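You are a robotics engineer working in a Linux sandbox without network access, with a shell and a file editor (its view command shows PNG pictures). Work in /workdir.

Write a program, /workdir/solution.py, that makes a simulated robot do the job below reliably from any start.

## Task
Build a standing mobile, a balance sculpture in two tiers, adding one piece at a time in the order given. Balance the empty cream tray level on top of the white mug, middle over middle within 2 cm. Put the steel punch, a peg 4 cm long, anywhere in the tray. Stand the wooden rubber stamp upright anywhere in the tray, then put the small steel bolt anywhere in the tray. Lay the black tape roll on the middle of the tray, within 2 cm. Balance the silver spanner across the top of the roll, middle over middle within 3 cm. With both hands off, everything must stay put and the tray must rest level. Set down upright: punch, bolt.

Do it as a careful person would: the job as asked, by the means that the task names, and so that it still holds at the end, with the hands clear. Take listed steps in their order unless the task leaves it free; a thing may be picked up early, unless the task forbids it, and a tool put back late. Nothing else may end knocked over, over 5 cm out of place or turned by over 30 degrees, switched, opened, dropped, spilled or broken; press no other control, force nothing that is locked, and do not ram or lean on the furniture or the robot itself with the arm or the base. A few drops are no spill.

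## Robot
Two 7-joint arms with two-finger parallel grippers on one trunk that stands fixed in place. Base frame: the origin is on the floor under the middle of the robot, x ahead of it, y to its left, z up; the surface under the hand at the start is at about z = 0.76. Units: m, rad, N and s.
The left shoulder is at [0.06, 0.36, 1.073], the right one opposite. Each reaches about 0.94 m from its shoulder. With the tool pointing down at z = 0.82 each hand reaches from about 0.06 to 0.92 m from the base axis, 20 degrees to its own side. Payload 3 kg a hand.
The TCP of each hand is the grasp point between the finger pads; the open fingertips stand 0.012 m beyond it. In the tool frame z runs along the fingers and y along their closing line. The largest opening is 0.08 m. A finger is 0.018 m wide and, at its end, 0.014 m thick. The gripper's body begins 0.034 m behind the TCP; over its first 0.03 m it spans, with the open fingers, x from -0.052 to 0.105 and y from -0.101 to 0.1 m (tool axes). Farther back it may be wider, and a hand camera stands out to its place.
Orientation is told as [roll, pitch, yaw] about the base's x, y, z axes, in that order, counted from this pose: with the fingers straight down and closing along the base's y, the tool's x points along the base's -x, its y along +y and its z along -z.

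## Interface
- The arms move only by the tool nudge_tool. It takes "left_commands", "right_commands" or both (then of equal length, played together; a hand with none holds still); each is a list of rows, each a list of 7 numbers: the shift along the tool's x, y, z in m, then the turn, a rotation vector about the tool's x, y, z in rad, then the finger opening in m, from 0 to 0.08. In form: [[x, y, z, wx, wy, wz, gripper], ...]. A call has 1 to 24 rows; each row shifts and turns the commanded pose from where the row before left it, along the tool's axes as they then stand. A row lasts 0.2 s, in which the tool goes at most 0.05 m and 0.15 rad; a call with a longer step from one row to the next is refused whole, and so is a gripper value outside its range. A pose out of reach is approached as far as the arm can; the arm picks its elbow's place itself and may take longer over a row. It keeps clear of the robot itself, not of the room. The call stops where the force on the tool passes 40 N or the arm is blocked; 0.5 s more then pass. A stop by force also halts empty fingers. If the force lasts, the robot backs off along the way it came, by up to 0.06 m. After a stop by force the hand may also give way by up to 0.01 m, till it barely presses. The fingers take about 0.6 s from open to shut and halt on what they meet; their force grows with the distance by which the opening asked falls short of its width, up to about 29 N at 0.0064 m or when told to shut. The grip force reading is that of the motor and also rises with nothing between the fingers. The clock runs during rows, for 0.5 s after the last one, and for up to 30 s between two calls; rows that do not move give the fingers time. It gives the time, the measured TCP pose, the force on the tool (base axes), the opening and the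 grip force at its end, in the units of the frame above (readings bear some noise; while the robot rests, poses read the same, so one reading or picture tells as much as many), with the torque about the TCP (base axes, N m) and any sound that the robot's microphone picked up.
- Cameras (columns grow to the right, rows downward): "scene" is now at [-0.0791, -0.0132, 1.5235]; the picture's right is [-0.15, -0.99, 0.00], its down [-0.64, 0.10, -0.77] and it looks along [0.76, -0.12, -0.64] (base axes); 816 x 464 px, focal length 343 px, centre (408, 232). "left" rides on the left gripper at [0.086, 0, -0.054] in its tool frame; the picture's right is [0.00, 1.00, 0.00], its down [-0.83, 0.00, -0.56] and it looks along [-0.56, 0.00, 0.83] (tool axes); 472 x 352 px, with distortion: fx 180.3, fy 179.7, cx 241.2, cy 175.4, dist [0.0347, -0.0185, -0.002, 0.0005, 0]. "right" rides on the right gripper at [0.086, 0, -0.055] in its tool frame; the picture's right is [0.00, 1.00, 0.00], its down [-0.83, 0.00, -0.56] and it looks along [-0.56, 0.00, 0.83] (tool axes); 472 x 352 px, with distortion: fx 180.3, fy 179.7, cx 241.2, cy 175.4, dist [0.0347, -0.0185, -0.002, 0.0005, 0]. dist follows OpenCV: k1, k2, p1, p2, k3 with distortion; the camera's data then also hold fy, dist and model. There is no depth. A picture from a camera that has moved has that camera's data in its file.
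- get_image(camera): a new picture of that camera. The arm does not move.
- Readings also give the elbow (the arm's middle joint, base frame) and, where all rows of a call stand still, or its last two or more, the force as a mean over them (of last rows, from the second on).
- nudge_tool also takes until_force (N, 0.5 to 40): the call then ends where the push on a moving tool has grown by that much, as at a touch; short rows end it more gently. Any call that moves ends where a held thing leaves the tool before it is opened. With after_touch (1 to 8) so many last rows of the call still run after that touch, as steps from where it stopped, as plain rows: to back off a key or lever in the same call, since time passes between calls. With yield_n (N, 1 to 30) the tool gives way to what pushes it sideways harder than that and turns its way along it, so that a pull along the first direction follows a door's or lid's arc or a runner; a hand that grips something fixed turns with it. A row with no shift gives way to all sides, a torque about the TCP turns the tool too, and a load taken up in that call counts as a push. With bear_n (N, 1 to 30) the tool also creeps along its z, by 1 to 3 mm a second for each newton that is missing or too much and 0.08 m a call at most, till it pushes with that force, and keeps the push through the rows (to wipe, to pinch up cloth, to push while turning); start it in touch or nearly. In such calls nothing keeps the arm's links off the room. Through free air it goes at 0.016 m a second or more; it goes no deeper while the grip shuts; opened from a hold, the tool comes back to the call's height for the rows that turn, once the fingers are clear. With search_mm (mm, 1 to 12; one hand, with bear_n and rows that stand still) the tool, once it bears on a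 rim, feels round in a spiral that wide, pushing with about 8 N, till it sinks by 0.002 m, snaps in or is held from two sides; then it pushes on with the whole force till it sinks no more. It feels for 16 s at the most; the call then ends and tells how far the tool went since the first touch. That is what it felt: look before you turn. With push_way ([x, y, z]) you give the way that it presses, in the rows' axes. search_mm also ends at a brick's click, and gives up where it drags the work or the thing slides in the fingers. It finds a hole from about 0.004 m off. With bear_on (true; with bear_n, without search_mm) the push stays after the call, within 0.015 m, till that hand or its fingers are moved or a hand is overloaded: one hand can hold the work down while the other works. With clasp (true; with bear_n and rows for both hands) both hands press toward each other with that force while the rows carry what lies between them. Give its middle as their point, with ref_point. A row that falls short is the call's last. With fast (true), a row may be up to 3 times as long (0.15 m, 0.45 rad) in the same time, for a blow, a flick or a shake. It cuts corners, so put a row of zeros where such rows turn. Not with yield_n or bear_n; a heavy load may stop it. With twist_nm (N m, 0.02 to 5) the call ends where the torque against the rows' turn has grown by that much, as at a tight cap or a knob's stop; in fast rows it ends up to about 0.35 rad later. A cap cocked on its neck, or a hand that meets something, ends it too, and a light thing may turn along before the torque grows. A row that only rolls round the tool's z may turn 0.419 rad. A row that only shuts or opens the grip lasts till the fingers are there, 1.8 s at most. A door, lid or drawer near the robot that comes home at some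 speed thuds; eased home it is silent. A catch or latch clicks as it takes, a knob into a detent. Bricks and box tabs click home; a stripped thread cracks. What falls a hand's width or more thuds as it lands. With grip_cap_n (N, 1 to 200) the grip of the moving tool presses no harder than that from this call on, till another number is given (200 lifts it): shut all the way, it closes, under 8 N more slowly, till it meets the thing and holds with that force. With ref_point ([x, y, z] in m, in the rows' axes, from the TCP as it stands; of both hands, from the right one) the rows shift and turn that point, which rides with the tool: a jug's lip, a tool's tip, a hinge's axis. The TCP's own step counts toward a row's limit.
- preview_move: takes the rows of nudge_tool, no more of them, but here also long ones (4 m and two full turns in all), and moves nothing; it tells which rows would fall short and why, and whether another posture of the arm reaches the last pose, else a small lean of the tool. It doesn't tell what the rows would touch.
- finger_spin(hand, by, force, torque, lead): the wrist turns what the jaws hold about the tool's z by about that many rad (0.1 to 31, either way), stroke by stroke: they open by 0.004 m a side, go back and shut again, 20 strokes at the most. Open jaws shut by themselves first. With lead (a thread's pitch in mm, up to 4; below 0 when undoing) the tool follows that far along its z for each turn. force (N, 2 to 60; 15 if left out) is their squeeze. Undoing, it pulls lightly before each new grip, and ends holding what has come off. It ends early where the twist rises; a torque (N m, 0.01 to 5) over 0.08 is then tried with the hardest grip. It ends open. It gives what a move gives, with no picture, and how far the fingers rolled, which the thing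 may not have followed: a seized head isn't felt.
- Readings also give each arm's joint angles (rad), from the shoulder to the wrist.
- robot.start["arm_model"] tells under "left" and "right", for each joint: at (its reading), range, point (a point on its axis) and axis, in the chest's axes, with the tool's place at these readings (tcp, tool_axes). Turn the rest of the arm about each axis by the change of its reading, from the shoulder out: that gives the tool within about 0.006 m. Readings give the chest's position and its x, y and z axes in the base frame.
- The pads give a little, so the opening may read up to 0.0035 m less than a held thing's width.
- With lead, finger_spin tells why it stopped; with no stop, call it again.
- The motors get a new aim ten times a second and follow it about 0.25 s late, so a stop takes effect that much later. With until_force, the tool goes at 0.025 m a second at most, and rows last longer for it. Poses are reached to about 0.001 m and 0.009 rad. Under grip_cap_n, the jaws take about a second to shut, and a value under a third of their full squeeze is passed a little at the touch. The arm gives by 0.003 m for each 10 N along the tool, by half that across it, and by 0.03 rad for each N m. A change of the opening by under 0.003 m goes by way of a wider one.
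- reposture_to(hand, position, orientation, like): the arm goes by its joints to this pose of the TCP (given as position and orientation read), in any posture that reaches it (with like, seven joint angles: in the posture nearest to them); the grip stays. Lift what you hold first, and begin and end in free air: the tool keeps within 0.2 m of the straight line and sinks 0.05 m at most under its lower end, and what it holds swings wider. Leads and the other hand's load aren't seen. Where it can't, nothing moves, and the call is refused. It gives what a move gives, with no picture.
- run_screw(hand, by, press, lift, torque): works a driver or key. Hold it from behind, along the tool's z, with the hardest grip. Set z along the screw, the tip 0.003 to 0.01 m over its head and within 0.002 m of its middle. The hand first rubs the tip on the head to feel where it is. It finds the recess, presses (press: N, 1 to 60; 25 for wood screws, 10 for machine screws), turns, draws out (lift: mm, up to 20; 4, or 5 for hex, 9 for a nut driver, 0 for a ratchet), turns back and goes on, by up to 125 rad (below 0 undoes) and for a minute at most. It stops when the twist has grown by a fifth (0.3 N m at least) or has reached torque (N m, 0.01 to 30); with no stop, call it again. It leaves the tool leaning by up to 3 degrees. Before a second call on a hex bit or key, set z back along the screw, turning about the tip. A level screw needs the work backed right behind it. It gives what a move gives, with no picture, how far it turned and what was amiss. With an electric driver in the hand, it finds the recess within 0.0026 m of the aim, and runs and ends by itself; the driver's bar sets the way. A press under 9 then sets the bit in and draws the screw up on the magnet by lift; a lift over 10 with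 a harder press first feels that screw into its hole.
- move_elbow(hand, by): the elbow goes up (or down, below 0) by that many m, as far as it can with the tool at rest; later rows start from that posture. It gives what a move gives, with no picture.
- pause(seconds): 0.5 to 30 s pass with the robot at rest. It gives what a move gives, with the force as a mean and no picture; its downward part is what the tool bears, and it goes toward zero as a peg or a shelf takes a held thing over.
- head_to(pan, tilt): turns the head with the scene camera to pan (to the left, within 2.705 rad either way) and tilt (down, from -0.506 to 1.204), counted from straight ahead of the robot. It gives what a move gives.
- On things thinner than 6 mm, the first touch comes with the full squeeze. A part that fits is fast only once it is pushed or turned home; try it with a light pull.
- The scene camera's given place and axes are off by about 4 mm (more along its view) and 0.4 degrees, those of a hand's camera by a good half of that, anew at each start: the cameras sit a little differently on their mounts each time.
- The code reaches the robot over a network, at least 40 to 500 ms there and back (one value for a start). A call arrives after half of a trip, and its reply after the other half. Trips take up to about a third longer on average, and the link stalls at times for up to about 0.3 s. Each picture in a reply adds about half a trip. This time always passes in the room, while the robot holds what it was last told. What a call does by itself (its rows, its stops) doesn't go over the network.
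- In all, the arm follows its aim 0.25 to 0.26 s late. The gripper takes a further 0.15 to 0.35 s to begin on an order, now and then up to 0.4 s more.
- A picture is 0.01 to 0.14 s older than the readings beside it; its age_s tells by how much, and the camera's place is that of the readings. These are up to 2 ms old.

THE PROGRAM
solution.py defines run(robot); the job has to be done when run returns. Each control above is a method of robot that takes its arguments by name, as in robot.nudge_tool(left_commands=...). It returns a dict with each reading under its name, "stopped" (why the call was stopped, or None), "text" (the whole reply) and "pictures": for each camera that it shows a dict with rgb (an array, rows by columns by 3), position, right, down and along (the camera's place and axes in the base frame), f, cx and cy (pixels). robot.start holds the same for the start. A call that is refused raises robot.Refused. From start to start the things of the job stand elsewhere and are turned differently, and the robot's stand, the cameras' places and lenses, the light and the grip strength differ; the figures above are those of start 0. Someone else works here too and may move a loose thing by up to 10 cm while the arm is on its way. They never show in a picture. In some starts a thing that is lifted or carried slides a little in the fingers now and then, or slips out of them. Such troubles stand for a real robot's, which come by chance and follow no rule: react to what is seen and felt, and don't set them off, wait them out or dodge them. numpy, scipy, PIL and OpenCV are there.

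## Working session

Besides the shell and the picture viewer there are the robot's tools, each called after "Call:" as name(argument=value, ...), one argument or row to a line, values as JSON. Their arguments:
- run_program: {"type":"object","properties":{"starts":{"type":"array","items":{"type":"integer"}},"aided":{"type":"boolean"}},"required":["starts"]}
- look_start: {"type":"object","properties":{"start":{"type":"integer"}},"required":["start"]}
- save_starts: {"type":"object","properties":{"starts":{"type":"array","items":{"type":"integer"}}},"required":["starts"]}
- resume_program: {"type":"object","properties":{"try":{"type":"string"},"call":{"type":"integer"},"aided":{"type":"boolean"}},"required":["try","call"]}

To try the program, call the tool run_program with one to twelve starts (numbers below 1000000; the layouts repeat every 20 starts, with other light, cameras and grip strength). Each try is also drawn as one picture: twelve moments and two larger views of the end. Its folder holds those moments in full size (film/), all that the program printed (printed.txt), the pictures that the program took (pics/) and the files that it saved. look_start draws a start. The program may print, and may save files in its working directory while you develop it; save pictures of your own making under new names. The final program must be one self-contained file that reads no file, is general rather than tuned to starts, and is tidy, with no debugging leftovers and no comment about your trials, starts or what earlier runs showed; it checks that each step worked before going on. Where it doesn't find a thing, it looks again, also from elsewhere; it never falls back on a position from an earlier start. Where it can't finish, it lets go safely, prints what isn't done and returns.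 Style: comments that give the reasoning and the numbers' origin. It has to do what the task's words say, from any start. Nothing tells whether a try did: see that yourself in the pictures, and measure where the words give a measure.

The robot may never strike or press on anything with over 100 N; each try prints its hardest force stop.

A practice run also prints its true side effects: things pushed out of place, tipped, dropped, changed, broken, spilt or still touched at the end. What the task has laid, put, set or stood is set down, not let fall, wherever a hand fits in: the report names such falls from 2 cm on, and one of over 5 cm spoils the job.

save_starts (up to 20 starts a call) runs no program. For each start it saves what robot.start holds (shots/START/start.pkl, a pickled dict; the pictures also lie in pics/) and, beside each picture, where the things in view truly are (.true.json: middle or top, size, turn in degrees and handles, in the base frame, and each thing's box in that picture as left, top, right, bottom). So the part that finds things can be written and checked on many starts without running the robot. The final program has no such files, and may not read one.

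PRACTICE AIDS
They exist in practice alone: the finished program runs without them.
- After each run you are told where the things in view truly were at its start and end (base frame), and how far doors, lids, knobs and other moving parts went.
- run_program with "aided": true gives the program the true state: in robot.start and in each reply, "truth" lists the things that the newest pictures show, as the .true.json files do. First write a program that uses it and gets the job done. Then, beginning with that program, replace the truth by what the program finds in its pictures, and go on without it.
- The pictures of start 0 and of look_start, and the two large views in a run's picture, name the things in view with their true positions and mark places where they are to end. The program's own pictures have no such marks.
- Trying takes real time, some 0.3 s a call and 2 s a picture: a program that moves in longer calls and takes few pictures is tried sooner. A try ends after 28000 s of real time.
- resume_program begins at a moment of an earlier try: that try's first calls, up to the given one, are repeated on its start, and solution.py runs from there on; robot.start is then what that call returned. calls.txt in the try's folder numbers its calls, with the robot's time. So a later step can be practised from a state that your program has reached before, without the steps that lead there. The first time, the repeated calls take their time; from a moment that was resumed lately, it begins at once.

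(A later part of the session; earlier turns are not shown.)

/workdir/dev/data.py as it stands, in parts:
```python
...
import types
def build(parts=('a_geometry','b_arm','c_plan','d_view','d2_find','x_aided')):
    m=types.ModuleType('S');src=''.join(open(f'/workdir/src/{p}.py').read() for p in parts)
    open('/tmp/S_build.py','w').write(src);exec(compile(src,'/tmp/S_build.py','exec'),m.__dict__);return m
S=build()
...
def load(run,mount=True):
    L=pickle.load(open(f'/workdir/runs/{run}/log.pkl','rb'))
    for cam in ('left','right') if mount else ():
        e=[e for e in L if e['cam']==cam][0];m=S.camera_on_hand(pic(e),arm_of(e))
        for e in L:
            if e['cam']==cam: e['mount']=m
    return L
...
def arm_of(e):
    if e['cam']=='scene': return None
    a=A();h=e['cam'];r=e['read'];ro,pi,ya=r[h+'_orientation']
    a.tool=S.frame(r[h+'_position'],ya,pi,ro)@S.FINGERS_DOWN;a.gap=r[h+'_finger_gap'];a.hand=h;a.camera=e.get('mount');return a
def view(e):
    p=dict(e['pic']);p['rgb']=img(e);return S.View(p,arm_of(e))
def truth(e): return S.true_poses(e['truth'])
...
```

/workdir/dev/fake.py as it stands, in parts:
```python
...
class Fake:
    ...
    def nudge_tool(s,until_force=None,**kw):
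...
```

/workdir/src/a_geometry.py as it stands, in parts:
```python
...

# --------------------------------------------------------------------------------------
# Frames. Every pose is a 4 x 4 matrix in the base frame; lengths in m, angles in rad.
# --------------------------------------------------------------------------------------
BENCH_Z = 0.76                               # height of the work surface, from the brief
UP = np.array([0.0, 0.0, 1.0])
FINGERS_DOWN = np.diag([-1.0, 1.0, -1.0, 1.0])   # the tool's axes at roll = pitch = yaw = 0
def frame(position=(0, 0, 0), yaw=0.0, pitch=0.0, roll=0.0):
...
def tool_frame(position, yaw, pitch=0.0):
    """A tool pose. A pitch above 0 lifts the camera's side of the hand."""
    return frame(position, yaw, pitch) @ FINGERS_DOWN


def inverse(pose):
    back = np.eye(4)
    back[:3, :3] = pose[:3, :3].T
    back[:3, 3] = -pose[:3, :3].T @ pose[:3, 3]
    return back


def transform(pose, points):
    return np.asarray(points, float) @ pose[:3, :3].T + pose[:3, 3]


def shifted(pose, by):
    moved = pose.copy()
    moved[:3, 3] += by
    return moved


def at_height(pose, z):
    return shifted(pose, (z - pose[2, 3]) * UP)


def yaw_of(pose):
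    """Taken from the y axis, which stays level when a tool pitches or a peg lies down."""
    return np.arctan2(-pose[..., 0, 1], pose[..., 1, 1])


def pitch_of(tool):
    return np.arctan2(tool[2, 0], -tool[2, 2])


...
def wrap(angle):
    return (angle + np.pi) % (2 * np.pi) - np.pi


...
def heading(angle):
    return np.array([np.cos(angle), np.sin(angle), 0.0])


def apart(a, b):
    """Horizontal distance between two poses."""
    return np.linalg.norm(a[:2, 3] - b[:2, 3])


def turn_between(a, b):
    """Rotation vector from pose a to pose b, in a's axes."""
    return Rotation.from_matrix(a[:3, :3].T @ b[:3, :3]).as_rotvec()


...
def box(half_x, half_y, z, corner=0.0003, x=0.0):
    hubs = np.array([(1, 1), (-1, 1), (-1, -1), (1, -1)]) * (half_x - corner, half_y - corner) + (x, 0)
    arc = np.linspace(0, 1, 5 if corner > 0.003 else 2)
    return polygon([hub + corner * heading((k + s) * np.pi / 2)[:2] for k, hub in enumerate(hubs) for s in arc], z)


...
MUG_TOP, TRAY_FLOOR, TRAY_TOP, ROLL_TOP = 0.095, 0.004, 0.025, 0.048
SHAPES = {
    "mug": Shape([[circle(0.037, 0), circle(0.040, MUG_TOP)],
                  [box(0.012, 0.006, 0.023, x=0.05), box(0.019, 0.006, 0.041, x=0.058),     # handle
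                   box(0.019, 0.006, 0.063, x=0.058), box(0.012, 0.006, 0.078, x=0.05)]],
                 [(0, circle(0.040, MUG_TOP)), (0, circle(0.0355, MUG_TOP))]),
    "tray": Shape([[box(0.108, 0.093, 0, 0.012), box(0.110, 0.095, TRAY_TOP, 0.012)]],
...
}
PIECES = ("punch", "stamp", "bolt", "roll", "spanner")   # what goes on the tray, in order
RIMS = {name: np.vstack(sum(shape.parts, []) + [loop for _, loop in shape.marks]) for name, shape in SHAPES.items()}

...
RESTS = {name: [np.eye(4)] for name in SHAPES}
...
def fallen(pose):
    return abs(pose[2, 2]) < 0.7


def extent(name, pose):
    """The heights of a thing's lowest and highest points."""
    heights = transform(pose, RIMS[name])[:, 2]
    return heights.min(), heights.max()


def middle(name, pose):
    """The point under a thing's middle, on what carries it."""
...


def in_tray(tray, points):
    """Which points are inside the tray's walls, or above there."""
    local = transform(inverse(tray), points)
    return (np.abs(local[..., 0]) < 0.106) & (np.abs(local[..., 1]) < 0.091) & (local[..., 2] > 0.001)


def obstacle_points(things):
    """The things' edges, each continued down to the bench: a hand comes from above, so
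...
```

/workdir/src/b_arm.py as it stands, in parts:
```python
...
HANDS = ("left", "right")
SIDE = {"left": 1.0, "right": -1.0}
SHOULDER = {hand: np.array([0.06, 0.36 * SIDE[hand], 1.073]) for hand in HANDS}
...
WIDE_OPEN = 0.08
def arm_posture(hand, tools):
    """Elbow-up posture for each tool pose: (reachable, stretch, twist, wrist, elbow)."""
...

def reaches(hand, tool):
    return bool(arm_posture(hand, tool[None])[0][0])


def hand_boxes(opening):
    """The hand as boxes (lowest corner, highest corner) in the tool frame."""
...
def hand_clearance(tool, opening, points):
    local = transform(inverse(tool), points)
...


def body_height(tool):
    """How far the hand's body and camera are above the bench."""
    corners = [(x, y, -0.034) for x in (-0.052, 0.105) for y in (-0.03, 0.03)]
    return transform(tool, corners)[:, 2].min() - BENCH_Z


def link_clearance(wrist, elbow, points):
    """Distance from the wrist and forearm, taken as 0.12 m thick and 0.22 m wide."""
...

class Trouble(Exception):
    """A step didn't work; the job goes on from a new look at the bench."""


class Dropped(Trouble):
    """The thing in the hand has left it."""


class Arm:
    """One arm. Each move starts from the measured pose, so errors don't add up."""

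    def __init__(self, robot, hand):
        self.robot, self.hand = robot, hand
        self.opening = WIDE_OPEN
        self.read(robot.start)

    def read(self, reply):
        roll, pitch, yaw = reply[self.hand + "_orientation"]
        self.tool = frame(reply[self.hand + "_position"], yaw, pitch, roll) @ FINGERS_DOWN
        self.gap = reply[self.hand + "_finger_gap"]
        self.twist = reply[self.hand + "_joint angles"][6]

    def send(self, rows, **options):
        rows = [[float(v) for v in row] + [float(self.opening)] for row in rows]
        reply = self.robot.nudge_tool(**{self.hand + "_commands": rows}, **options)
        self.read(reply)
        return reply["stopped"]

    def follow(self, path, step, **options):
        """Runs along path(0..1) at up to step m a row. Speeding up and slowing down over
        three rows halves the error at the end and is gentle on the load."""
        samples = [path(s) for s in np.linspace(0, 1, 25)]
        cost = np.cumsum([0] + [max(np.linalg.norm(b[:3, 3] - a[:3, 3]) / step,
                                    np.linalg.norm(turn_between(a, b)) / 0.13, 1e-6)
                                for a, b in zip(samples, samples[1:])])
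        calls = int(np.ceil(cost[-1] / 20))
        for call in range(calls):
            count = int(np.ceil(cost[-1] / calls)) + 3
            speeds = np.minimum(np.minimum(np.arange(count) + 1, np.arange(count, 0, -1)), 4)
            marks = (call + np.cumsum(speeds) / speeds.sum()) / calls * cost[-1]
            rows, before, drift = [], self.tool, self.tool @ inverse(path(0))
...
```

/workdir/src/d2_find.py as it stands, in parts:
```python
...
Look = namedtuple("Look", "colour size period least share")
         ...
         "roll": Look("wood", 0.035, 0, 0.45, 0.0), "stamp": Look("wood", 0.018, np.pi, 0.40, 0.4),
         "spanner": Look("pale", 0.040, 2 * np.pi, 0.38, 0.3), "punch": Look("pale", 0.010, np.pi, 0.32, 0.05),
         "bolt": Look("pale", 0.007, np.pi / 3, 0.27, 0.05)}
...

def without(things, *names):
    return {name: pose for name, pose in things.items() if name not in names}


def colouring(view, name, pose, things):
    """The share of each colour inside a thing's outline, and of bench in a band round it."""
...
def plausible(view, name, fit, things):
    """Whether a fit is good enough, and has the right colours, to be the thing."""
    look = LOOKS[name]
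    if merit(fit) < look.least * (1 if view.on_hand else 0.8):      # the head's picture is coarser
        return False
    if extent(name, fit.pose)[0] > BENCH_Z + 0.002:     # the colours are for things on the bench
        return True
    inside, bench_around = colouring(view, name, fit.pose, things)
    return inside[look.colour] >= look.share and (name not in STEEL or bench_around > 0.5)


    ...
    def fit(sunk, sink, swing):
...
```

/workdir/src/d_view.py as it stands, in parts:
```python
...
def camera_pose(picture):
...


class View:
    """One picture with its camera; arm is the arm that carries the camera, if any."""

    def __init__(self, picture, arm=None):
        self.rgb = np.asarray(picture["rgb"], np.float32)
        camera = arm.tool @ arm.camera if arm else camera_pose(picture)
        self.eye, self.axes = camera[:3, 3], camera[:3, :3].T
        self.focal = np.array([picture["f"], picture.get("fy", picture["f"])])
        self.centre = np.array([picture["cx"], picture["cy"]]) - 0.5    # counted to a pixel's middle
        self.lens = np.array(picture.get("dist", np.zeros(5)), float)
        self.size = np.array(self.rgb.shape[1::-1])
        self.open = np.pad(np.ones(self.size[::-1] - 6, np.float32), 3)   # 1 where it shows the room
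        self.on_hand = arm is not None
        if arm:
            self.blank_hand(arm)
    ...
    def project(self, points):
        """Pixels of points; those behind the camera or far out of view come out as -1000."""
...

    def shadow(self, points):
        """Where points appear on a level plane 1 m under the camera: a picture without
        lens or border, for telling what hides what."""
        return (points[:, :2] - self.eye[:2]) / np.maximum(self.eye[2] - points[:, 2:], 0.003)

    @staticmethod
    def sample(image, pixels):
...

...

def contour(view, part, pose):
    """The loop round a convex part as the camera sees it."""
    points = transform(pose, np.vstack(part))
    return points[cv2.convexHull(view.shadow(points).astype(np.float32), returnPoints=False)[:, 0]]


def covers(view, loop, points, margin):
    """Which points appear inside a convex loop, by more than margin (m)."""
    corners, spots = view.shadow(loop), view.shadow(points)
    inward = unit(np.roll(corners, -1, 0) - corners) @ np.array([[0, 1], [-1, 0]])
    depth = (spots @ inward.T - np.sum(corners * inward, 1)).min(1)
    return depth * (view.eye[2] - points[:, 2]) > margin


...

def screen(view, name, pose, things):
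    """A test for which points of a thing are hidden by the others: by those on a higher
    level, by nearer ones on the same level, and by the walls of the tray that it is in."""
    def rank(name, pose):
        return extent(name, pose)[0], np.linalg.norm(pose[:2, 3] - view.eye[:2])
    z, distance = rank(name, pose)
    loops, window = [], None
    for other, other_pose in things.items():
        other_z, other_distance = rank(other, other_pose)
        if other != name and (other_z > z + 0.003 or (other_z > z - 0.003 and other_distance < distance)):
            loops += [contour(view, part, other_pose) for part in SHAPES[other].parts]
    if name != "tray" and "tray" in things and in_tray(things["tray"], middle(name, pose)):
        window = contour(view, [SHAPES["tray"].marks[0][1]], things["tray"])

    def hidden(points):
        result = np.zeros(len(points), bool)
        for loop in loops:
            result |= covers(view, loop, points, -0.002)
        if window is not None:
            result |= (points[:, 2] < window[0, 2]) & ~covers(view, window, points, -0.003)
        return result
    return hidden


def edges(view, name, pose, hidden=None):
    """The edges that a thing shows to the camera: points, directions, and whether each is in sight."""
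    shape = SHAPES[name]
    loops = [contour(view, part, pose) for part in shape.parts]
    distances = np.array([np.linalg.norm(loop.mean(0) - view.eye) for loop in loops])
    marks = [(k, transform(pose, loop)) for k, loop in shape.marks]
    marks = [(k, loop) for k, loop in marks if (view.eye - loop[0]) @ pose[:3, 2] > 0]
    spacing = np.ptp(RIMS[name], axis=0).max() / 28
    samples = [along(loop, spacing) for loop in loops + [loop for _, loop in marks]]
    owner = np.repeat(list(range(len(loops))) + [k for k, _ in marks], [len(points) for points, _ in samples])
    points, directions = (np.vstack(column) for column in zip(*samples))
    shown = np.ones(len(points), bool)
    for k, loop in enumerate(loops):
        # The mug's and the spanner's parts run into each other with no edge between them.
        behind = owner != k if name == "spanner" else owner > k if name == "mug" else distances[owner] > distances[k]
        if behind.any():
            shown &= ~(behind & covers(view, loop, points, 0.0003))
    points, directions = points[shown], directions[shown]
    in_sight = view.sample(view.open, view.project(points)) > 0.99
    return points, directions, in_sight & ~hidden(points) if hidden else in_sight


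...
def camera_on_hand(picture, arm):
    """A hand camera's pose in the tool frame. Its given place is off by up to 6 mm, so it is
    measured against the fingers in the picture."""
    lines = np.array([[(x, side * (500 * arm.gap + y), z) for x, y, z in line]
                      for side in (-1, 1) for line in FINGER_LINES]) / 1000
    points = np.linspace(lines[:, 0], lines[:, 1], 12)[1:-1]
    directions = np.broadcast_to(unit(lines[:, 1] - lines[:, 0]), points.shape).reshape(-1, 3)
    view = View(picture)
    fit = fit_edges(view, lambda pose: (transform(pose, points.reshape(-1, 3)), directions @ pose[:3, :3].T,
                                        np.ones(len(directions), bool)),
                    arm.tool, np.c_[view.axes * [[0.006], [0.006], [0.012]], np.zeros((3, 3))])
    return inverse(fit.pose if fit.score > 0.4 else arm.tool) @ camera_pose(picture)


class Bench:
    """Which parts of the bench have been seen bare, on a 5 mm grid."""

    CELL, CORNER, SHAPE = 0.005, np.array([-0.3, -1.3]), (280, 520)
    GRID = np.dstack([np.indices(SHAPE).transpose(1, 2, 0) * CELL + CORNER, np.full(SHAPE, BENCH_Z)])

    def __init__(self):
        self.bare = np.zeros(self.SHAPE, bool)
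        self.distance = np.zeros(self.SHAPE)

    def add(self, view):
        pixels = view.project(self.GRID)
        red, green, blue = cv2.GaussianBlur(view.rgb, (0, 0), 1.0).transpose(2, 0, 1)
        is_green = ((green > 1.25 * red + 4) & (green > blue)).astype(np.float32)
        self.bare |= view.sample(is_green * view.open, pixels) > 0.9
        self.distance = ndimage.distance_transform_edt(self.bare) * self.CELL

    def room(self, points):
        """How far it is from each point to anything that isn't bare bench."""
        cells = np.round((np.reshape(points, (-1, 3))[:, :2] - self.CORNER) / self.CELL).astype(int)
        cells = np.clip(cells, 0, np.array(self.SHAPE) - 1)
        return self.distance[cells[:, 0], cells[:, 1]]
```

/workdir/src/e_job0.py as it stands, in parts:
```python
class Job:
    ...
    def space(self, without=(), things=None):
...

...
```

View /workdir/view/m.png

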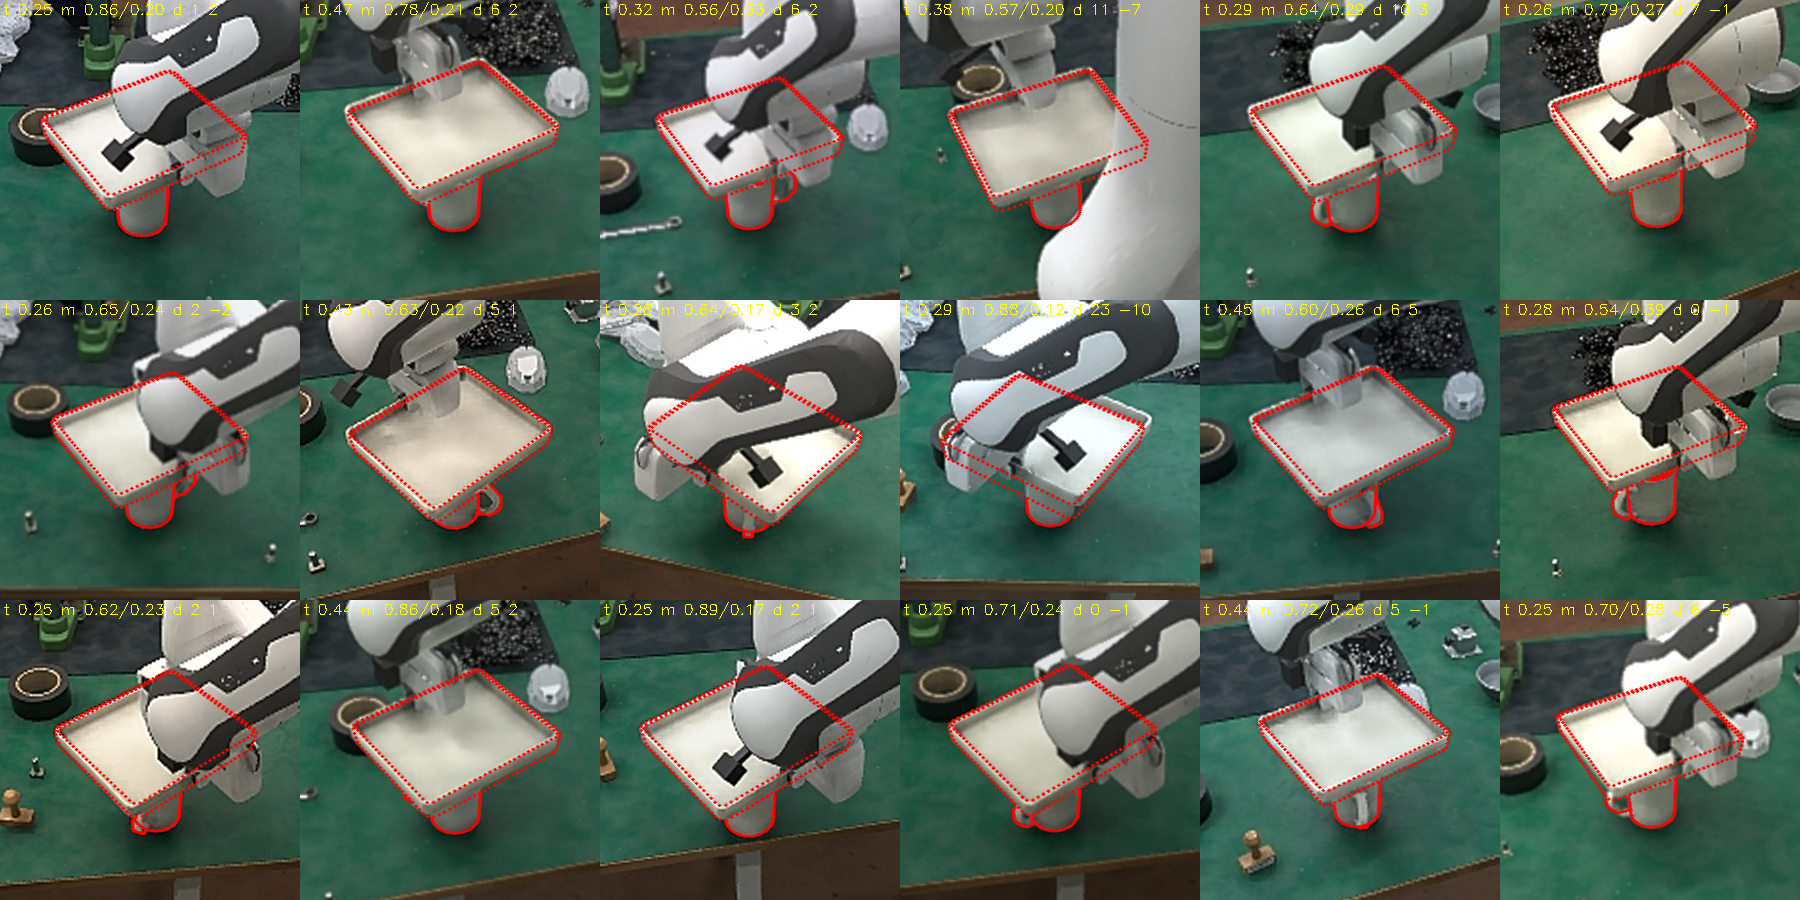

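```bash
cd /workdir; cp -r src /tmp/src_backup_1; python - <<'EOF'
# ---------------- geometry
s=open('src/a_geometry.py').read()
s=s.replace('''# --------------------------------------------------------------------------------------
# The things.''','''def between(a, b, share):
    """The pose that share of the way from a to b."""
    pose = shifted(a, share * (b[:3, 3] - a[:3, 3]))
    pose[:3, :3] = a[:3, :3] @ Rotation.from_rotvec(share * turn_between(a, b)).as_matrix()
    return pose


def lattice(low, high, spacing):
    """Points that fill a box."""
    return np.array(list(itertools.product(*[np.linspace(a, b, int(np.ceil((b - a) / spacing)) + 1)
                                             for a, b in zip(low, high)])))


# --------------------------------------------------------------------------------------
# The things.''')
s=s.replace('''PIECES = ("punch"''','''SHAFT_UNDER = 0.0027                                     # the spanner's shaft, over its ring's face
PIECES = ("punch"''')
s=s.replace('''RIMS = {''','''STEPS = ("tray",) + PIECES
RIMS = {''')
s=s.replace('''def in_tray(''','''def raised(name, pose):
    """Whether a thing is up on the mug or on what that carries."""
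    return extent(name, pose)[0] > BENCH_Z + MUG_TOP / 2


def without(things, *names):
    return {name: pose for name, pose in things.items() if name not in names}


def level_under(name, place, things):
    """The height at which a thing comes to rest that is let go over this place."""
    def over(other, radius):
        return other in things and np.linalg.norm(place[:2] - things[other][:2, 3]) < radius
    if name == "tray":
        return BENCH_Z + MUG_TOP * over("mug", 0.04)
    if name == "spanner" and over("roll", 0.055):
        return things["roll"][2, 3] + ROLL_TOP - SHAFT_UNDER
    if name != "mug" and "tray" in things and in_tray(things["tray"], place + UP):
        return things["tray"][2, 3] + TRAY_FLOOR
    return BENCH_Z


def in_tray(''')
open('src/a_geometry.py','w').write(s)

# ---------------- arm
s=open('src/b_arm.py').read()
s=s.replace('''def reaches(hand, tool):
    return bool(arm_posture(hand, tool[None])[0][0])


''','')
s=s.replace('''    """How far the hand's body and camera are above the bench."""
    corners = [(x, y, -0.034) for x in (-0.052, 0.105) for y in (-0.03, 0.03)]
    return transform(tool, corners)[:, 2].min() - BENCH_Z
''','''    """How far a leaning hand's body and camera are above the bench. Their corners are
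    rounded off; these points were measured by touch."""
    return transform(tool, [(-0.052, 0, -0.045), (0.077, 0, -0.034), (0.105, 0, -0.054)])[:, 2].min() - BENCH_Z
''')
s=s[:s.index('class Trouble')]+'''class Trouble(Exception):
    """A step didn't work; the job goes on from a new look at the things concerned."""


class Blocked(Trouble):
    """An arm met something or didn't get where it was sent."""


class Impasse(Trouble):
    """A thing can't be found, or there is no way to move it as things stand."""


class Arm:
    """One arm. Each move starts from the measured pose, so errors don't add up."""

    def __init__(self, robot, hand):
        self.robot, self.hand = robot, hand
        self.opening = WIDE_OPEN
        self.load = self.held = None    # the thing in the hand, and its pose in the tool frame
        self.read(robot.start)
        self.camera = camera_on_hand(robot.start["pictures"][hand], self)

    def read(self, reply):
        roll, pitch, yaw = reply[self.hand + "_orientation"]
        self.tool = frame(reply[self.hand + "_position"], yaw, pitch, roll) @ FINGERS_DOWN
        self.gap = reply[self.hand + "_finger_gap"]
        self.twist = reply[self.hand + "_joint angles"][6]

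    def empty(self):
        """The thinnest thing held, the tray's wall, keeps the fingers 3.7 mm apart."""
        return self.gap < 0.002

    def send(self, rows, **options):
        """Runs rows of motion; gives the reason if they were stopped."""
        rows = [[float(v) for v in row] + [float(self.opening)] for row in rows]
        try:
            reply = self.robot.nudge_tool(**{self.hand + "_commands": rows}, **options)
        except self.robot.Refused as refusal:
            raise Blocked(f"a move of the {self.hand} hand was refused: {refusal}")
        self.read(reply)
        if self.load and (self.empty() or "left the tool" in (reply["stopped"] or "")):
            raise Trouble(f"the {self.load} slipped out of the hand")
        return reply["stopped"]

    def follow(self, poses, step, **options):
        """Runs through the poses at up to step m and 0.13 rad a row. Speeding up and slowing
        down over three rows halves the error at the end and is gentle on the load."""
        poses = [self.tool, *poses]
        cost = np.cumsum([0] + [max(np.linalg.norm(b[:3, 3] - a[:3, 3]) / step,
                                    np.linalg.norm(turn_between(a, b)) / 0.13, 1e-6)
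                                for a, b in zip(poses, poses[1:])])
        calls = int(np.ceil(cost[-1] / 20))
        count = int(np.ceil(cost[-1] / calls)) + 3
        speeds = np.minimum(np.minimum(np.arange(count) + 1, np.arange(count, 0, -1)), 4)
        for call in range(calls):
            rows, before = [], self.tool
            for mark in (call + np.cumsum(speeds) / speeds.sum()) / calls * cost[-1]:
                k = min(np.searchsorted(cost, mark), len(poses) - 1)
                after = between(poses[k - 1], poses[k], (mark - cost[k - 1]) / (cost[k] - cost[k - 1]))
                rows.append([*transform(inverse(before), after[:3, 3]), *turn_between(before, after)])
                before = after
            stopped = self.send(rows, **options)
            if stopped:
                raise Blocked(f"the {self.hand} hand was {stopped}")
            if (np.linalg.norm(self.tool[:3, 3] - before[:3, 3]) > 0.012
                    or np.linalg.norm(turn_between(self.tool, before)) > 0.08):
                raise Blocked(f"the {self.hand} hand fell short of its aim")

    def go(self, aim, step=0.03, **options):
        self.follow([aim], step, **options)

    def rise_to(self, z, step=0.03):
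        if z > self.tool[2, 3] + 0.002:
            self.go(at_height(self.tool, z), step)

    def settle(self, aim, step, **options):
        """Goes to the aim and trims away the millimetre or two by which a move misses."""
        for _ in range(4):
            if (np.linalg.norm(self.tool[:3, 3] - aim[:3, 3]) < 0.0008
                    and np.linalg.norm(turn_between(self.tool, aim)) < 0.01):
                return
            self.go(aim, step, **options)

    def arc_to(self, aim, bulge=0.0):
        """Poses along a path in polar coordinates about the shoulder: between two reachable
        poses it stays reachable, and the wrist turns the way that avoids its stop."""
        def polar(tool, twist):
            dx, dy = tool[:2, 3] - SHOULDER[self.hand][:2]
            azimuth = np.arctan2(dy, dx)
            guess = SIDE[self.hand] * twist
            turn = guess + wrap(yaw_of(tool) - azimuth - guess)
            return np.array([np.hypot(dx, dy), azimuth, tool[2, 3], turn, pitch_of(tool)])
        stages = np.linspace(polar(self.tool, self.twist), polar(aim, arm_posture(self.hand, aim[None])[2][0]), 61)
        stages[:, 0] += bulge * np.sin(np.linspace(0, np.pi, 61))
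        return np.array([tool_frame(SHOULDER[self.hand] * [1, 1, 0] + radius * heading(azimuth) + z * UP,
                                    azimuth + turn, pitch) for radius, azimuth, z, turn, pitch in stages])

    def set_fingers(self, opening):
        self.opening = opening
        self.send([[0] * 6] * 2)

    def feel_down(self, z, step=0.001, force=0.6):
        """Goes straight down, to the height z at most; tells whether it touched something.
        0.6 N is just over the sensor's noise, and half of what tips the empty tray."""
        depth = self.tool[2, 3] - z
        count = max(int(np.ceil(depth / step)), 1)
        row = [*(self.tool[:3, :3].T @ (-depth / count * UP)), 0, 0, 0]
        return any(self.send([row] * min(24, count - first), until_force=force) for first in range(0, count, 24))


'''
open('src/b_arm.py','w').write(s)

# ---------------- view
s=open('src/d_view.py').read()
s=s.replace('''    def shadow(self, points):
        """Where points appear on a level plane 1 m under the camera: a picture without
        lens or border, for telling what hides what."""
        return (points[:, :2] - self.eye[:2]) / np.maximum(self.eye[2] - points[:, 2:], 0.003)

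''','')
s=s.replace('''def contour(view, part, pose):
    """The loop round a convex part as the camera sees it."""''','''def shadow(eye, points):
    """Where points appear on a level plane 1 m under an eye: a picture without lens or
    border, for telling what hides what."""
    return (points[:, :2] - eye[:2]) / np.maximum(eye[2] - points[:, 2:], 0.003)


def contour(eye, part, pose):
    """The loop round a convex part as the eye sees it."""''')
s=s.replace('view.shadow(points).astype','shadow(eye, points).astype').replace('def covers(view,','def covers(eye,').replace('view.shadow(loop), view.shadow(points)','shadow(eye, loop), shadow(eye, points)').replace('depth * (view.eye[2]','depth * (eye[2]')
a,b=s.index('def screen'),s.index('def edges')
s=s[:a]+s[a:b].replace('view.eye','eye').replace('(view,','(eye,')+s[b:].replace('contour(view,','contour(view.eye,').replace('covers(view,','covers(view.eye,')
s=s.replace('''    """One picture with its camera; arm is the arm that carries the camera, if any."""

    def __init__(self, picture, arm=None):
        self.rgb = np.asarray(picture["rgb"], np.float32)
        camera = arm.tool @ arm.camera if arm else camera_pose(picture)
''','''    """One picture with its camera's pose; arm is the arm that carries the camera, if any."""

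    def __init__(self, picture, camera, arm=None):
        self.rgb = np.asarray(picture["rgb"], np.float32)
''').replace('view = View(picture)\n','view = View(picture, camera_pose(picture))\n')
s=s[:s.index('class Bench')]+'''class Bench:
    """What is known of the bench top, on a 5 mm grid."""

    CELL, CORNER, SHAPE = 0.005, np.array([-0.3, -1.3]), (280, 520)
    GRID = np.dstack([np.indices(SHAPE).transpose(1, 2, 0) * CELL + CORNER, np.full(SHAPE, BENCH_Z)])

    def __init__(self):
        self.bare = np.zeros(self.SHAPE, bool)      # seen green, or covered by a thing of the job
        self.top = np.zeros(self.SHAPE, bool)       # within the bench's edges

    def add(self, view):
        red, green, blue = cv2.GaussianBlur(view.rgb, (0, 0), 1.0).transpose(2, 0, 1)
        is_green = ((green > 1.25 * red + 4) & (green > blue)).astype(np.float32)
        self.bare |= view.sample(is_green * view.open, view.project(self.GRID)) > 0.9
        patches, count = ndimage.label(self.bare)
        if count:
            self.top = self.outline(self.GRID[patches == np.argmax(np.bincount(patches[self.bare]))])

    def outline(self, points, margin=0.0):
        """The cells within the convex hull of the points, widened by the margin."""
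        corners = cv2.convexHull(np.round((points[:, 1::-1] - self.CORNER[::-1]) / self.CELL * 8).astype(np.int32))
        mask = cv2.fillConvexPoly(np.zeros(self.SHAPE, np.uint8), corners, 1, shift=3)
        return cv2.polylines(mask, [corners], True, 1, max(round(2 * margin / self.CELL), 1), shift=3) > 0

    def at(self, values, points):
        """The values of a map under the points."""
        cells = np.round((np.asarray(points)[..., :2] - self.CORNER) / self.CELL).astype(int)
        cells = np.clip(cells, 0, np.array(self.SHAPE) - 1)
        return values[cells[..., 0], cells[..., 1]]

    def clutter(self):
        """Where something else stands on the bench; specks of glare are left out."""
        return ndimage.binary_opening(self.top & ~self.bare, np.ones((3, 3)))

    def room(self, blocked):
        """A map of the distance to the nearest blocked cell."""
        return cv2.distanceTransform((~blocked).astype(np.uint8), cv2.DIST_L2, 5) * self.CELL

    def relief(self, things, margin):
        """A map of the heights to be cleared, each widened by the margin. The clutter within
        reach is up to 45 mm high. The raised tray gets a wider berth: what slips out of
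        a hand climbing beside it should land where a hand fits in."""
        heights = np.where(self.room(self.clutter()) < 0.01, 0.045, 0.0)
        for name, pose in things.items():
            for part in SHAPES[name].parts:
                points = transform(pose, np.vstack(part))
                cells = self.outline(points, margin * (2.5 if name == "tray" and raised(name, pose) else 1))
                heights[cells] = np.maximum(heights[cells], points[:, 2].max() - BENCH_Z)
        return heights


'''
open('src/d_view.py','w').write(s)

s=open('src/d2_find.py').read()
s=s.replace('''def without(things, *names):
    return {name: pose for name, pose in things.items() if name not in names}


''','').replace('contour(view,','contour(view.eye,').replace('screen(view,','screen(view.eye,')
s=s.replace('"punch": Look("pale", 0.010, np.pi, 0.32, 0.05)','"punch": Look("pale", 0.010, np.pi, 0.40, 0.05)')
s=s.replace('''    if extent(name, fit.pose)[0] > BENCH_Z + 0.002:''','''    if any(np.linalg.norm(middle(name, fit.pose) - middle(other, pose)) < 0.015 and not {name, other} & {"tray", "roll"}
           for other, pose in without(things, name).items()):
        return False
    if extent(name, fit.pose)[0] > BENCH_Z + 0.002:''')
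open('src/d2_find.py','w').write(s+'\n\n')
s=open('dev/data.py').read()
s=s.replace("return S.View(p,arm_of(e))","a=arm_of(e);return S.View(p,a.tool@a.camera if a else S.camera_pose(p),a)").replace("('a_geometry','b_arm','c_plan','d_view','d2_find','x_aided')","('a_geometry','d_view','d2_find','b_arm','c_plan','e_job','x_aided')")
open('dev/data.py','w').write(s)
EOF
cat > src/c_plan.py <<'EOF'
# --------------------------------------------------------------------------------------
# Planning: which hand takes a thing, how, by which route, and where it is set down.
# --------------------------------------------------------------------------------------

# height: of the TCP over the thing's underside; width: of the part between the pads, as the
# fingers read it; opening: of the fingers on the way in; lift: how high it is carried over
# the bench, just so high that it falls clear of the fingers should it slip out.
Hold = namedtuple("Hold", "height width opening lift")
HOLDS = {
    "tray": Hold(0.019, 0.004, 0.028, 0.025),       # the wall, fingertips 3 mm over the floor
    "punch": Hold(0.028, 0.009, 0.032, 0.028),      # the shank, above the foot
    "stamp": Hold(0.055, 0.024, 0.048, 0.031),      # the knob's widest part
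    "bolt": Hold(0.021, 0.007, 0.030, 0.022),       # the shank, above the head
    "roll": Hold(0.034, 0.019, 0.042, 0.030),       # the wall: the roll is wider than the hand
    "spanner": Hold(0.0, 0.013, 0.036, 0.018),      # the shaft's middle, as low as the fingers go
}
LET_GO = 0.012      # the fingers open by this much to let go: 5 mm of play on each side
ENOUGH = 0.008      # least clearance planned for: sight is good to about 3 mm, the arm to 2
PLENTY = 0.025      # more clearance than this earns nothing
BERTH = 0.018       # kept beside and over things in passing
ALOFT = 0.105       # an empty hand travels this high: over the mug, wherever that may be
TURNS = np.arange(24) * np.pi / 12
# The hand's pitch. Upright fingers first; a leaning hand reaches farther, or past a tall
# neighbour. To stand a fallen thing up, it leans as far as the bench allows, first one way
# and then the other.
UPRIGHT, LEANING, RIGHTING = (0.0,), (-0.55, -0.3, 0.25, 0.45, 0.65), (-0.55,)

Goal = namedtuple("Goal", "pose any_yaw cost", defaults=(0.0,))
Move = namedtuple("Move", "score hand pick place")


def tip_depth(pitch):
    """How far the fingertips' lowest corner is under the TCP."""
    return 0.012 * np.cos(pitch) + 0.009 * abs(np.sin(pitch))


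def grasps(name, pose, pitch):
    """The tool poses that hold a thing."""
    hub, own = transform(pose, HOLDS[name].height * UP), yaw_of(pose)
    hub[2] = max(hub[2] * (name != "spanner"), extent(name, pose)[0] + tip_depth(pitch) + 0.001)
    if name == "tray":      # the middle of a long wall: the shortest lever
        spots = [(0.093 * heading(own + side), own + flip)
                 for side in (-np.pi / 2, np.pi / 2) for flip in (0, np.pi)]
    elif name == "roll":    # anywhere round the wall, with either finger in the hole
        spots = [(0.0478 * heading(yaw + side), yaw) for yaw in TURNS for side in (-np.pi / 2, np.pi / 2)]
    elif name == "spanner":
        spots = [(0, own), (0, own + np.pi)]
    elif fallen(pose):      # across the shank; a leaning hand points toward the foot
        to_tip = np.arctan2(pose[1, 2], pose[0, 2])
        spots = [(0, to_tip + np.pi)] * (pitch <= 0) + [(0, to_tip)] * (pitch >= 0)
    else:                   # shanks and knob are round
        spots = [(0, yaw + own * (name == "stamp")) for yaw in TURNS]
    return [tool_frame(hub + offset, yaw, pitch) for offset, yaw in spots]


def set_downs(name, goal, held):
    """The tool poses that bring a thing, held at this pose in the tool frame, to the goal.
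    Where the bench keeps the hand from pitching far enough, a peg is set down on its
    foot's edge: it tips over only from 0.45 rad on, so from 0.3 it rights itself."""
    up = held[:3, :3] @ goal.pose[2, :3]
    wanted, level = np.arctan2(up[0], -up[2]), extent(name, goal.pose)[0]
    for pitch in wanted - np.sign(wanted) * np.arange(0, 0.31, 0.03):
        tool = tool_frame((0, 0, 0), 0, pitch)
        thing = tool @ held
        tool = shifted(tool, [-thing[0, 3], -thing[1, 3], level - extent(name, thing)[0]])
        if -0.6 < pitch < 1.3 and body_height(tool) > 0.004:
            turn = goal.pose[:3, :3] @ thing[:3, :3].T
            yaws = TURNS if goal.any_yaw else [np.arctan2(turn[1, 0] - turn[0, 1], turn[0, 0] + turn[1, 1])]
            return [frame(goal.pose[:3, 3] * [1, 1, 0], yaw) @ tool for yaw in yaws]
    return []


class Space:
    """Rates tool poses among some things. mishaps: (hand, tool pose) pairs that went wrong."""

    def __init__(self, things, bench, mishaps=()):
        self.points, self.bench, self.mishaps = obstacle_points(things), bench, mishaps
        self.clutter, self.known = bench.clutter(), {}

    def rate(self, hand, tools, opening):
        """A score for each pose, about its clearance in m; -inf if it can't be used."""
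        keys = [(hand, opening, (np.round(tool[:3], 3) + 0.0).tobytes()) for tool in tools]
        fresh = [k for k, key in enumerate(keys) if key not in self.known]
        if fresh:
            poses = np.array([tools[k] for k in fresh])
            reachable, span, twist, wrist, elbow = arm_posture(hand, poses)
            reachable &= arm_posture(hand, poses + frame(0.1 * UP) - np.eye(4))[0]     # and the way in
            for i, k in enumerate(fresh):
                self.known[keys[k]] = -np.inf
                if not reachable[i]:
                    continue
                room = min(hand_clearance(poses[i], opening, self.points),
                           link_clearance(wrist[i], elbow[i], self.points) - 0.01)
                if room >= ENOUGH:
                    self.known[keys[k]] = min(room, PLENTY) - self.strain(hand, poses[i], span[i], twist[i])
        return np.array([self.known[key] for key in keys])

    def strain(self, hand, tool, span, twist):
        """What a pose loses for a stretched arm, a wrist near its stop, a leaning hand, a hand
        low over clutter, or a mishap there; scaled to compare with m of clearance."""
        corners = transform(tool, [(x, y, -0.034) for x in (-0.05, 0.04) for y in (-0.1, 0, 0.1)] + [(0.1, 0, -0.034)])
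        over_clutter = np.sum(self.bench.at(self.clutter, corners) & (corners[:, 2] < BENCH_Z + 0.08))
        mishaps = sum(other == hand and apart(tool, pose) < 0.04 and np.linalg.norm(turn_between(tool, pose)) < 0.4
                      for other, pose in self.mishaps)
        return (0.15 * max(span - 0.66, 0) + 0.15 * max(0.31 - span, 0) + 0.0005 * abs(twist + 0.4)
                + 0.012 * abs(pitch_of(tool)) + 0.0012 * over_clutter + 0.02 * mishaps)


def best_place(name, hand, held, goals, space, like=None):
    """The best (score, tool pose) for setting down a thing that is held, or None. like: a
    pose to stay with, unless another is clearly better."""
    options = [(tool, goal.cost) for goal in goals for tool in set_downs(name, goal, held)]
    if not options:
        return None
    tools, costs = zip(*options)
    scores = space.rate(hand, tools, HOLDS[name].width + LET_GO) - costs
    if like is not None:
        scores -= [0.03 * min(abs(wrap(yaw_of(tool) - yaw_of(like))) + 10 * apart(tool, like), 0.3) for tool in tools]
    k = int(np.argmax(scores))
    return (scores[k], tools[k]) if np.isfinite(scores[k]) else None


def picks(name, pose, space, pitches):
    """The usable grasps as (score, hand, tool pose), best first."""
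    tools = [tool for pitch in pitches for tool in grasps(name, pose, pitch)]
    found = [(score, hand, tool) for hand in HANDS
             for score, tool in zip(space.rate(hand, tools, HOLDS[name].opening), tools) if np.isfinite(score)]
    return sorted(found, key=lambda pick: -pick[0])


def best_move(name, pose, goals, space, leans=(UPRIGHT, LEANING)):
    """The best way to take a thing from its pose to one of the goals in one grasp, or None."""
    best = None
    for pitches in leans:
        for score, hand, tool in picks(name, pose, space, pitches):
            if best and score * 1.2 + 0.2 * PLENTY <= best.score:
                break
            place = best_place(name, hand, inverse(tool) @ pose, goals, space)
            if place:
                # The tighter end counts most; a shorter turn of the wrist breaks ties.
                total = (min(score, place[0]) + 0.2 * (score + place[0])
                         - 0.0003 * abs(wrap(yaw_of(place[1]) - yaw_of(tool))))
                if not best or total > best.score:
                    best = Move(total, hand, tool, place[1])
        if best and best.score > 0.018:
            break
    return best


def goals_on_tray(name, things):
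    """Where a piece may go, given what stands on the mug so far.

    The tray (120 g) tips when the common weight leaves the mug's rim, 39 mm from the
    middle. The roll needs the inner 57.5 mm, so the punch (45 g) stands just outside that,
    at one end, and draws the weight 22 mm off; the stamp (30 g) at the other end draws
    it back. The bolt (10 g) goes beside the punch, where the tall stamp is out of the
    hand's way. The spanner lies across the tray, so that it points at neither."""
    tray = things["tray"]
    floor = frame(tray[:3, 3] + TRAY_FLOOR * UP, yaw_of(tray))
    if name == "punch":
        return [Goal(floor @ frame((end * 0.080, 0, 0)), True) for end in (-1, 1)]
    end = np.sign(transform(inverse(floor), things["punch"][:3, 3])[0])
    if name == "stamp":     # midway between the roll's place and the wall
        return [Goal(floor @ frame((-end * 0.082, 0, 0), yaw), False) for yaw in (-np.pi / 2, np.pi / 2)]
    if name == "bolt":
        return [Goal(floor @ frame((end * 0.060, side * 0.056, 0)), True) for side in (-1, 1)]
    if name == "roll":
        return [Goal(floor, True)]
    top = things["roll"][:3, 3] + (ROLL_TOP - SHAFT_UNDER) * UP
    face = RESTS[name][int(things[name][2, 2] < 0)]
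    return [Goal(frame(top, yaw_of(tray) + side * np.pi / 2 + skew) @ face, False, 0.005 * abs(skew))
            for side in (-1, 1) for skew in (0, -0.4, 0.4)]


def goals_of(name, things):
    """Where a thing may go in the sculpture. The tray is best with both its ends equally
    far from the nearer shoulder."""
    if name != "tray":
        return goals_on_tray(name, things)
    mug = things["mug"]
    dx, dy = min((mug[:2, 3] - SHOULDER[hand][:2] for hand in HANDS), key=np.linalg.norm)
    return [Goal(frame(mug[:3, 3] + MUG_TOP * UP, np.arctan2(dy, dx) + yaw), False, 0.004 * abs(np.cos(yaw)))
            for yaw in TURNS]


def free_spots(name, rest, near, hands, obstacles, bench):
    """Goals on the bare bench for a thing in this posture, near a place and with room for
    a hand round them, best first. hands: groups of hands; one of each must reach there.
    obstacles: sets of things to keep away from."""
    blocked = np.zeros(Bench.SHAPE, bool)
    for things in obstacles:
        for other, pose in things.items():
            blocked |= bench.outline(transform(pose, RIMS[other]))
    from_things, from_rest = bench.room(blocked), bench.room(bench.clutter() | ~bench.top)
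    spots = Bench.GRID[::6, ::6].reshape(-1, 3)
    for group in hands:
        radii = [np.linalg.norm((spots - SHOULDER[hand])[:, :2], axis=1) for hand in group]
        spots = spots[np.any([(radius > 0.37) & (radius < 0.78) for radius in radii], 0)] if group else spots[:0]
    # A long or fallen thing has to point a way that suits the hand; the others may point anywhere.
    pointed = name in ("tray", "spanner") or fallen(rest)
    corners = transform(rest, RIMS[name])
    footprint = lattice(corners.min(0) * [1, 1, 0], corners.max(0) * [1, 1, 0], 0.02)
    goals = []
    for yaw in TURNS[::3] if pointed else [0]:
        points = spots[:, None] + transform(frame(yaw=yaw), footprint)
        room, margin = bench.at(from_things, points).min(1), bench.at(from_rest, points).min(1)
        costs = (np.linalg.norm((spots - near)[:, :2], axis=1) + 4 * np.maximum(0.11 - room, 0)
                 + 2 * np.maximum(0.06 - margin, 0))
        goals += [Goal(frame(spots[k], yaw) @ rest, not pointed, 0.02 * costs[k])
                  for k in np.flatnonzero((room > 0.025) & (margin > 0.015))]
    return sorted(goals, key=lambda goal: goal.cost)


def route(arm, aim, things, bench):
    """Tool poses from above where the hand is to above the aim, over everything on the way.
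    A load is kept low and over the bench, and round things rather than over them where a
    wider or tighter arc does that: a slip is then a short fall on bare bench."""
    relief, from_edge = bench.relief(things, BERTH), bench.room(~bench.top)
    body = np.vstack([lattice(low, high, 0.025) for low, high in hand_boxes(arm.opening)])
    if arm.load:
        body = np.vstack([body, transform(arm.held, RIMS[arm.load][::3])])
    lift = HOLDS[arm.load].lift if arm.load else ALOFT
    berth = BERTH * (2 if arm.load == "tray" else 1)    # the hand's camera can't see the tray sag
    under_link = np.array([0.06 * (heading(angle) - UP) for angle in TURNS[::4]])
    best = None
    for bulge in (0, -0.06, 0.06, -0.13, 0.13) if arm.load else (0,):
        tools = arm.arc_to(aim, bulge)
        reachable, _, _, wrist, elbow = arm_posture(arm.hand, tools)
        if bulge and not reachable.all():
            continue
        points = body @ tools[:, :3, :3].transpose(0, 2, 1) + tools[:, None, :3, 3]
        swept = np.cumsum(np.r_[0, np.linalg.norm(np.diff(points[..., :2], axis=0), axis=2).mean(1)])
        points = np.hstack([points] + [(wrist + share * (elbow - wrist))[:, None] + under_link for share in (0, 0.3)])
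        floor = bench.at(relief, points)
        lacking = np.maximum(floor + berth * (floor > 0), lift) + BENCH_Z - points[..., 2]
        needs = tools[:, 2, 3] + lacking.max(1)
        heights = np.max(needs - 2.5 * np.abs(swept - swept[:, None]), axis=1)      # climbs of 68 degrees
        tools[:, 2, 3] = heights if arm.load else np.maximum(heights, tools[:, 2, 3])
        centres = (tools @ arm.held if arm.load else tools)[:, :3, 3]
        risk = 0.03 + centres[:, 2] - BENCH_Z + 6 * np.maximum(0.06 - bench.at(from_edge, centres), 0)
        cost = np.sum(risk[1:] * np.linalg.norm(np.diff(centres, axis=0), axis=1))
        if not best or cost < best[0]:
            best = cost, tools
    return best[1]


def hover_height(name, pose):
    """The TCP's height for a good look at the whole of a thing."""
    low, high = extent(name, pose)
    return low + 0.17 if name == "tray" else max(high + 0.085, low + ALOFT + 0.016)


def vantages(name, pose, things, space, arms):
    """Places for a close look at a thing as (hand, tool pose, camera's place), best first:
    little of it hidden, room round the hand, and a short way there."""
    base, z = middle(name, pose), hover_height(name, pose)
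    outline, found = transform(pose, RIMS[name][::4]), []
    for arm in arms.values():
        tools = [tool_frame(base + (z + extra - base[2]) * (np.tan(pitch) * heading(yaw) + UP), yaw, pitch)
                 for yaw in TURNS[::2] for pitch in (0, -0.35, 0.35) for extra in (0, 0.06)]
        for tool, score in zip(tools, space.rate(arm.hand, tools, WIDE_OPEN)):
            if np.isfinite(score):
                eye = (tool @ arm.camera)[:3, 3]
                hidden = screen(eye, name, pose, things)(outline).mean()
                way = apart(tool, arm.tool) + 0.1 * abs(wrap(yaw_of(tool) - yaw_of(arm.tool)))
                found.append((score - 0.05 * hidden - 0.01 * way - 0.1 * (tool[2, 3] - z), arm.hand, tool, eye))
    return [entry[1:] for entry in sorted(found, key=lambda entry: -entry[0])]


EOF
```

```text
(no output)
```

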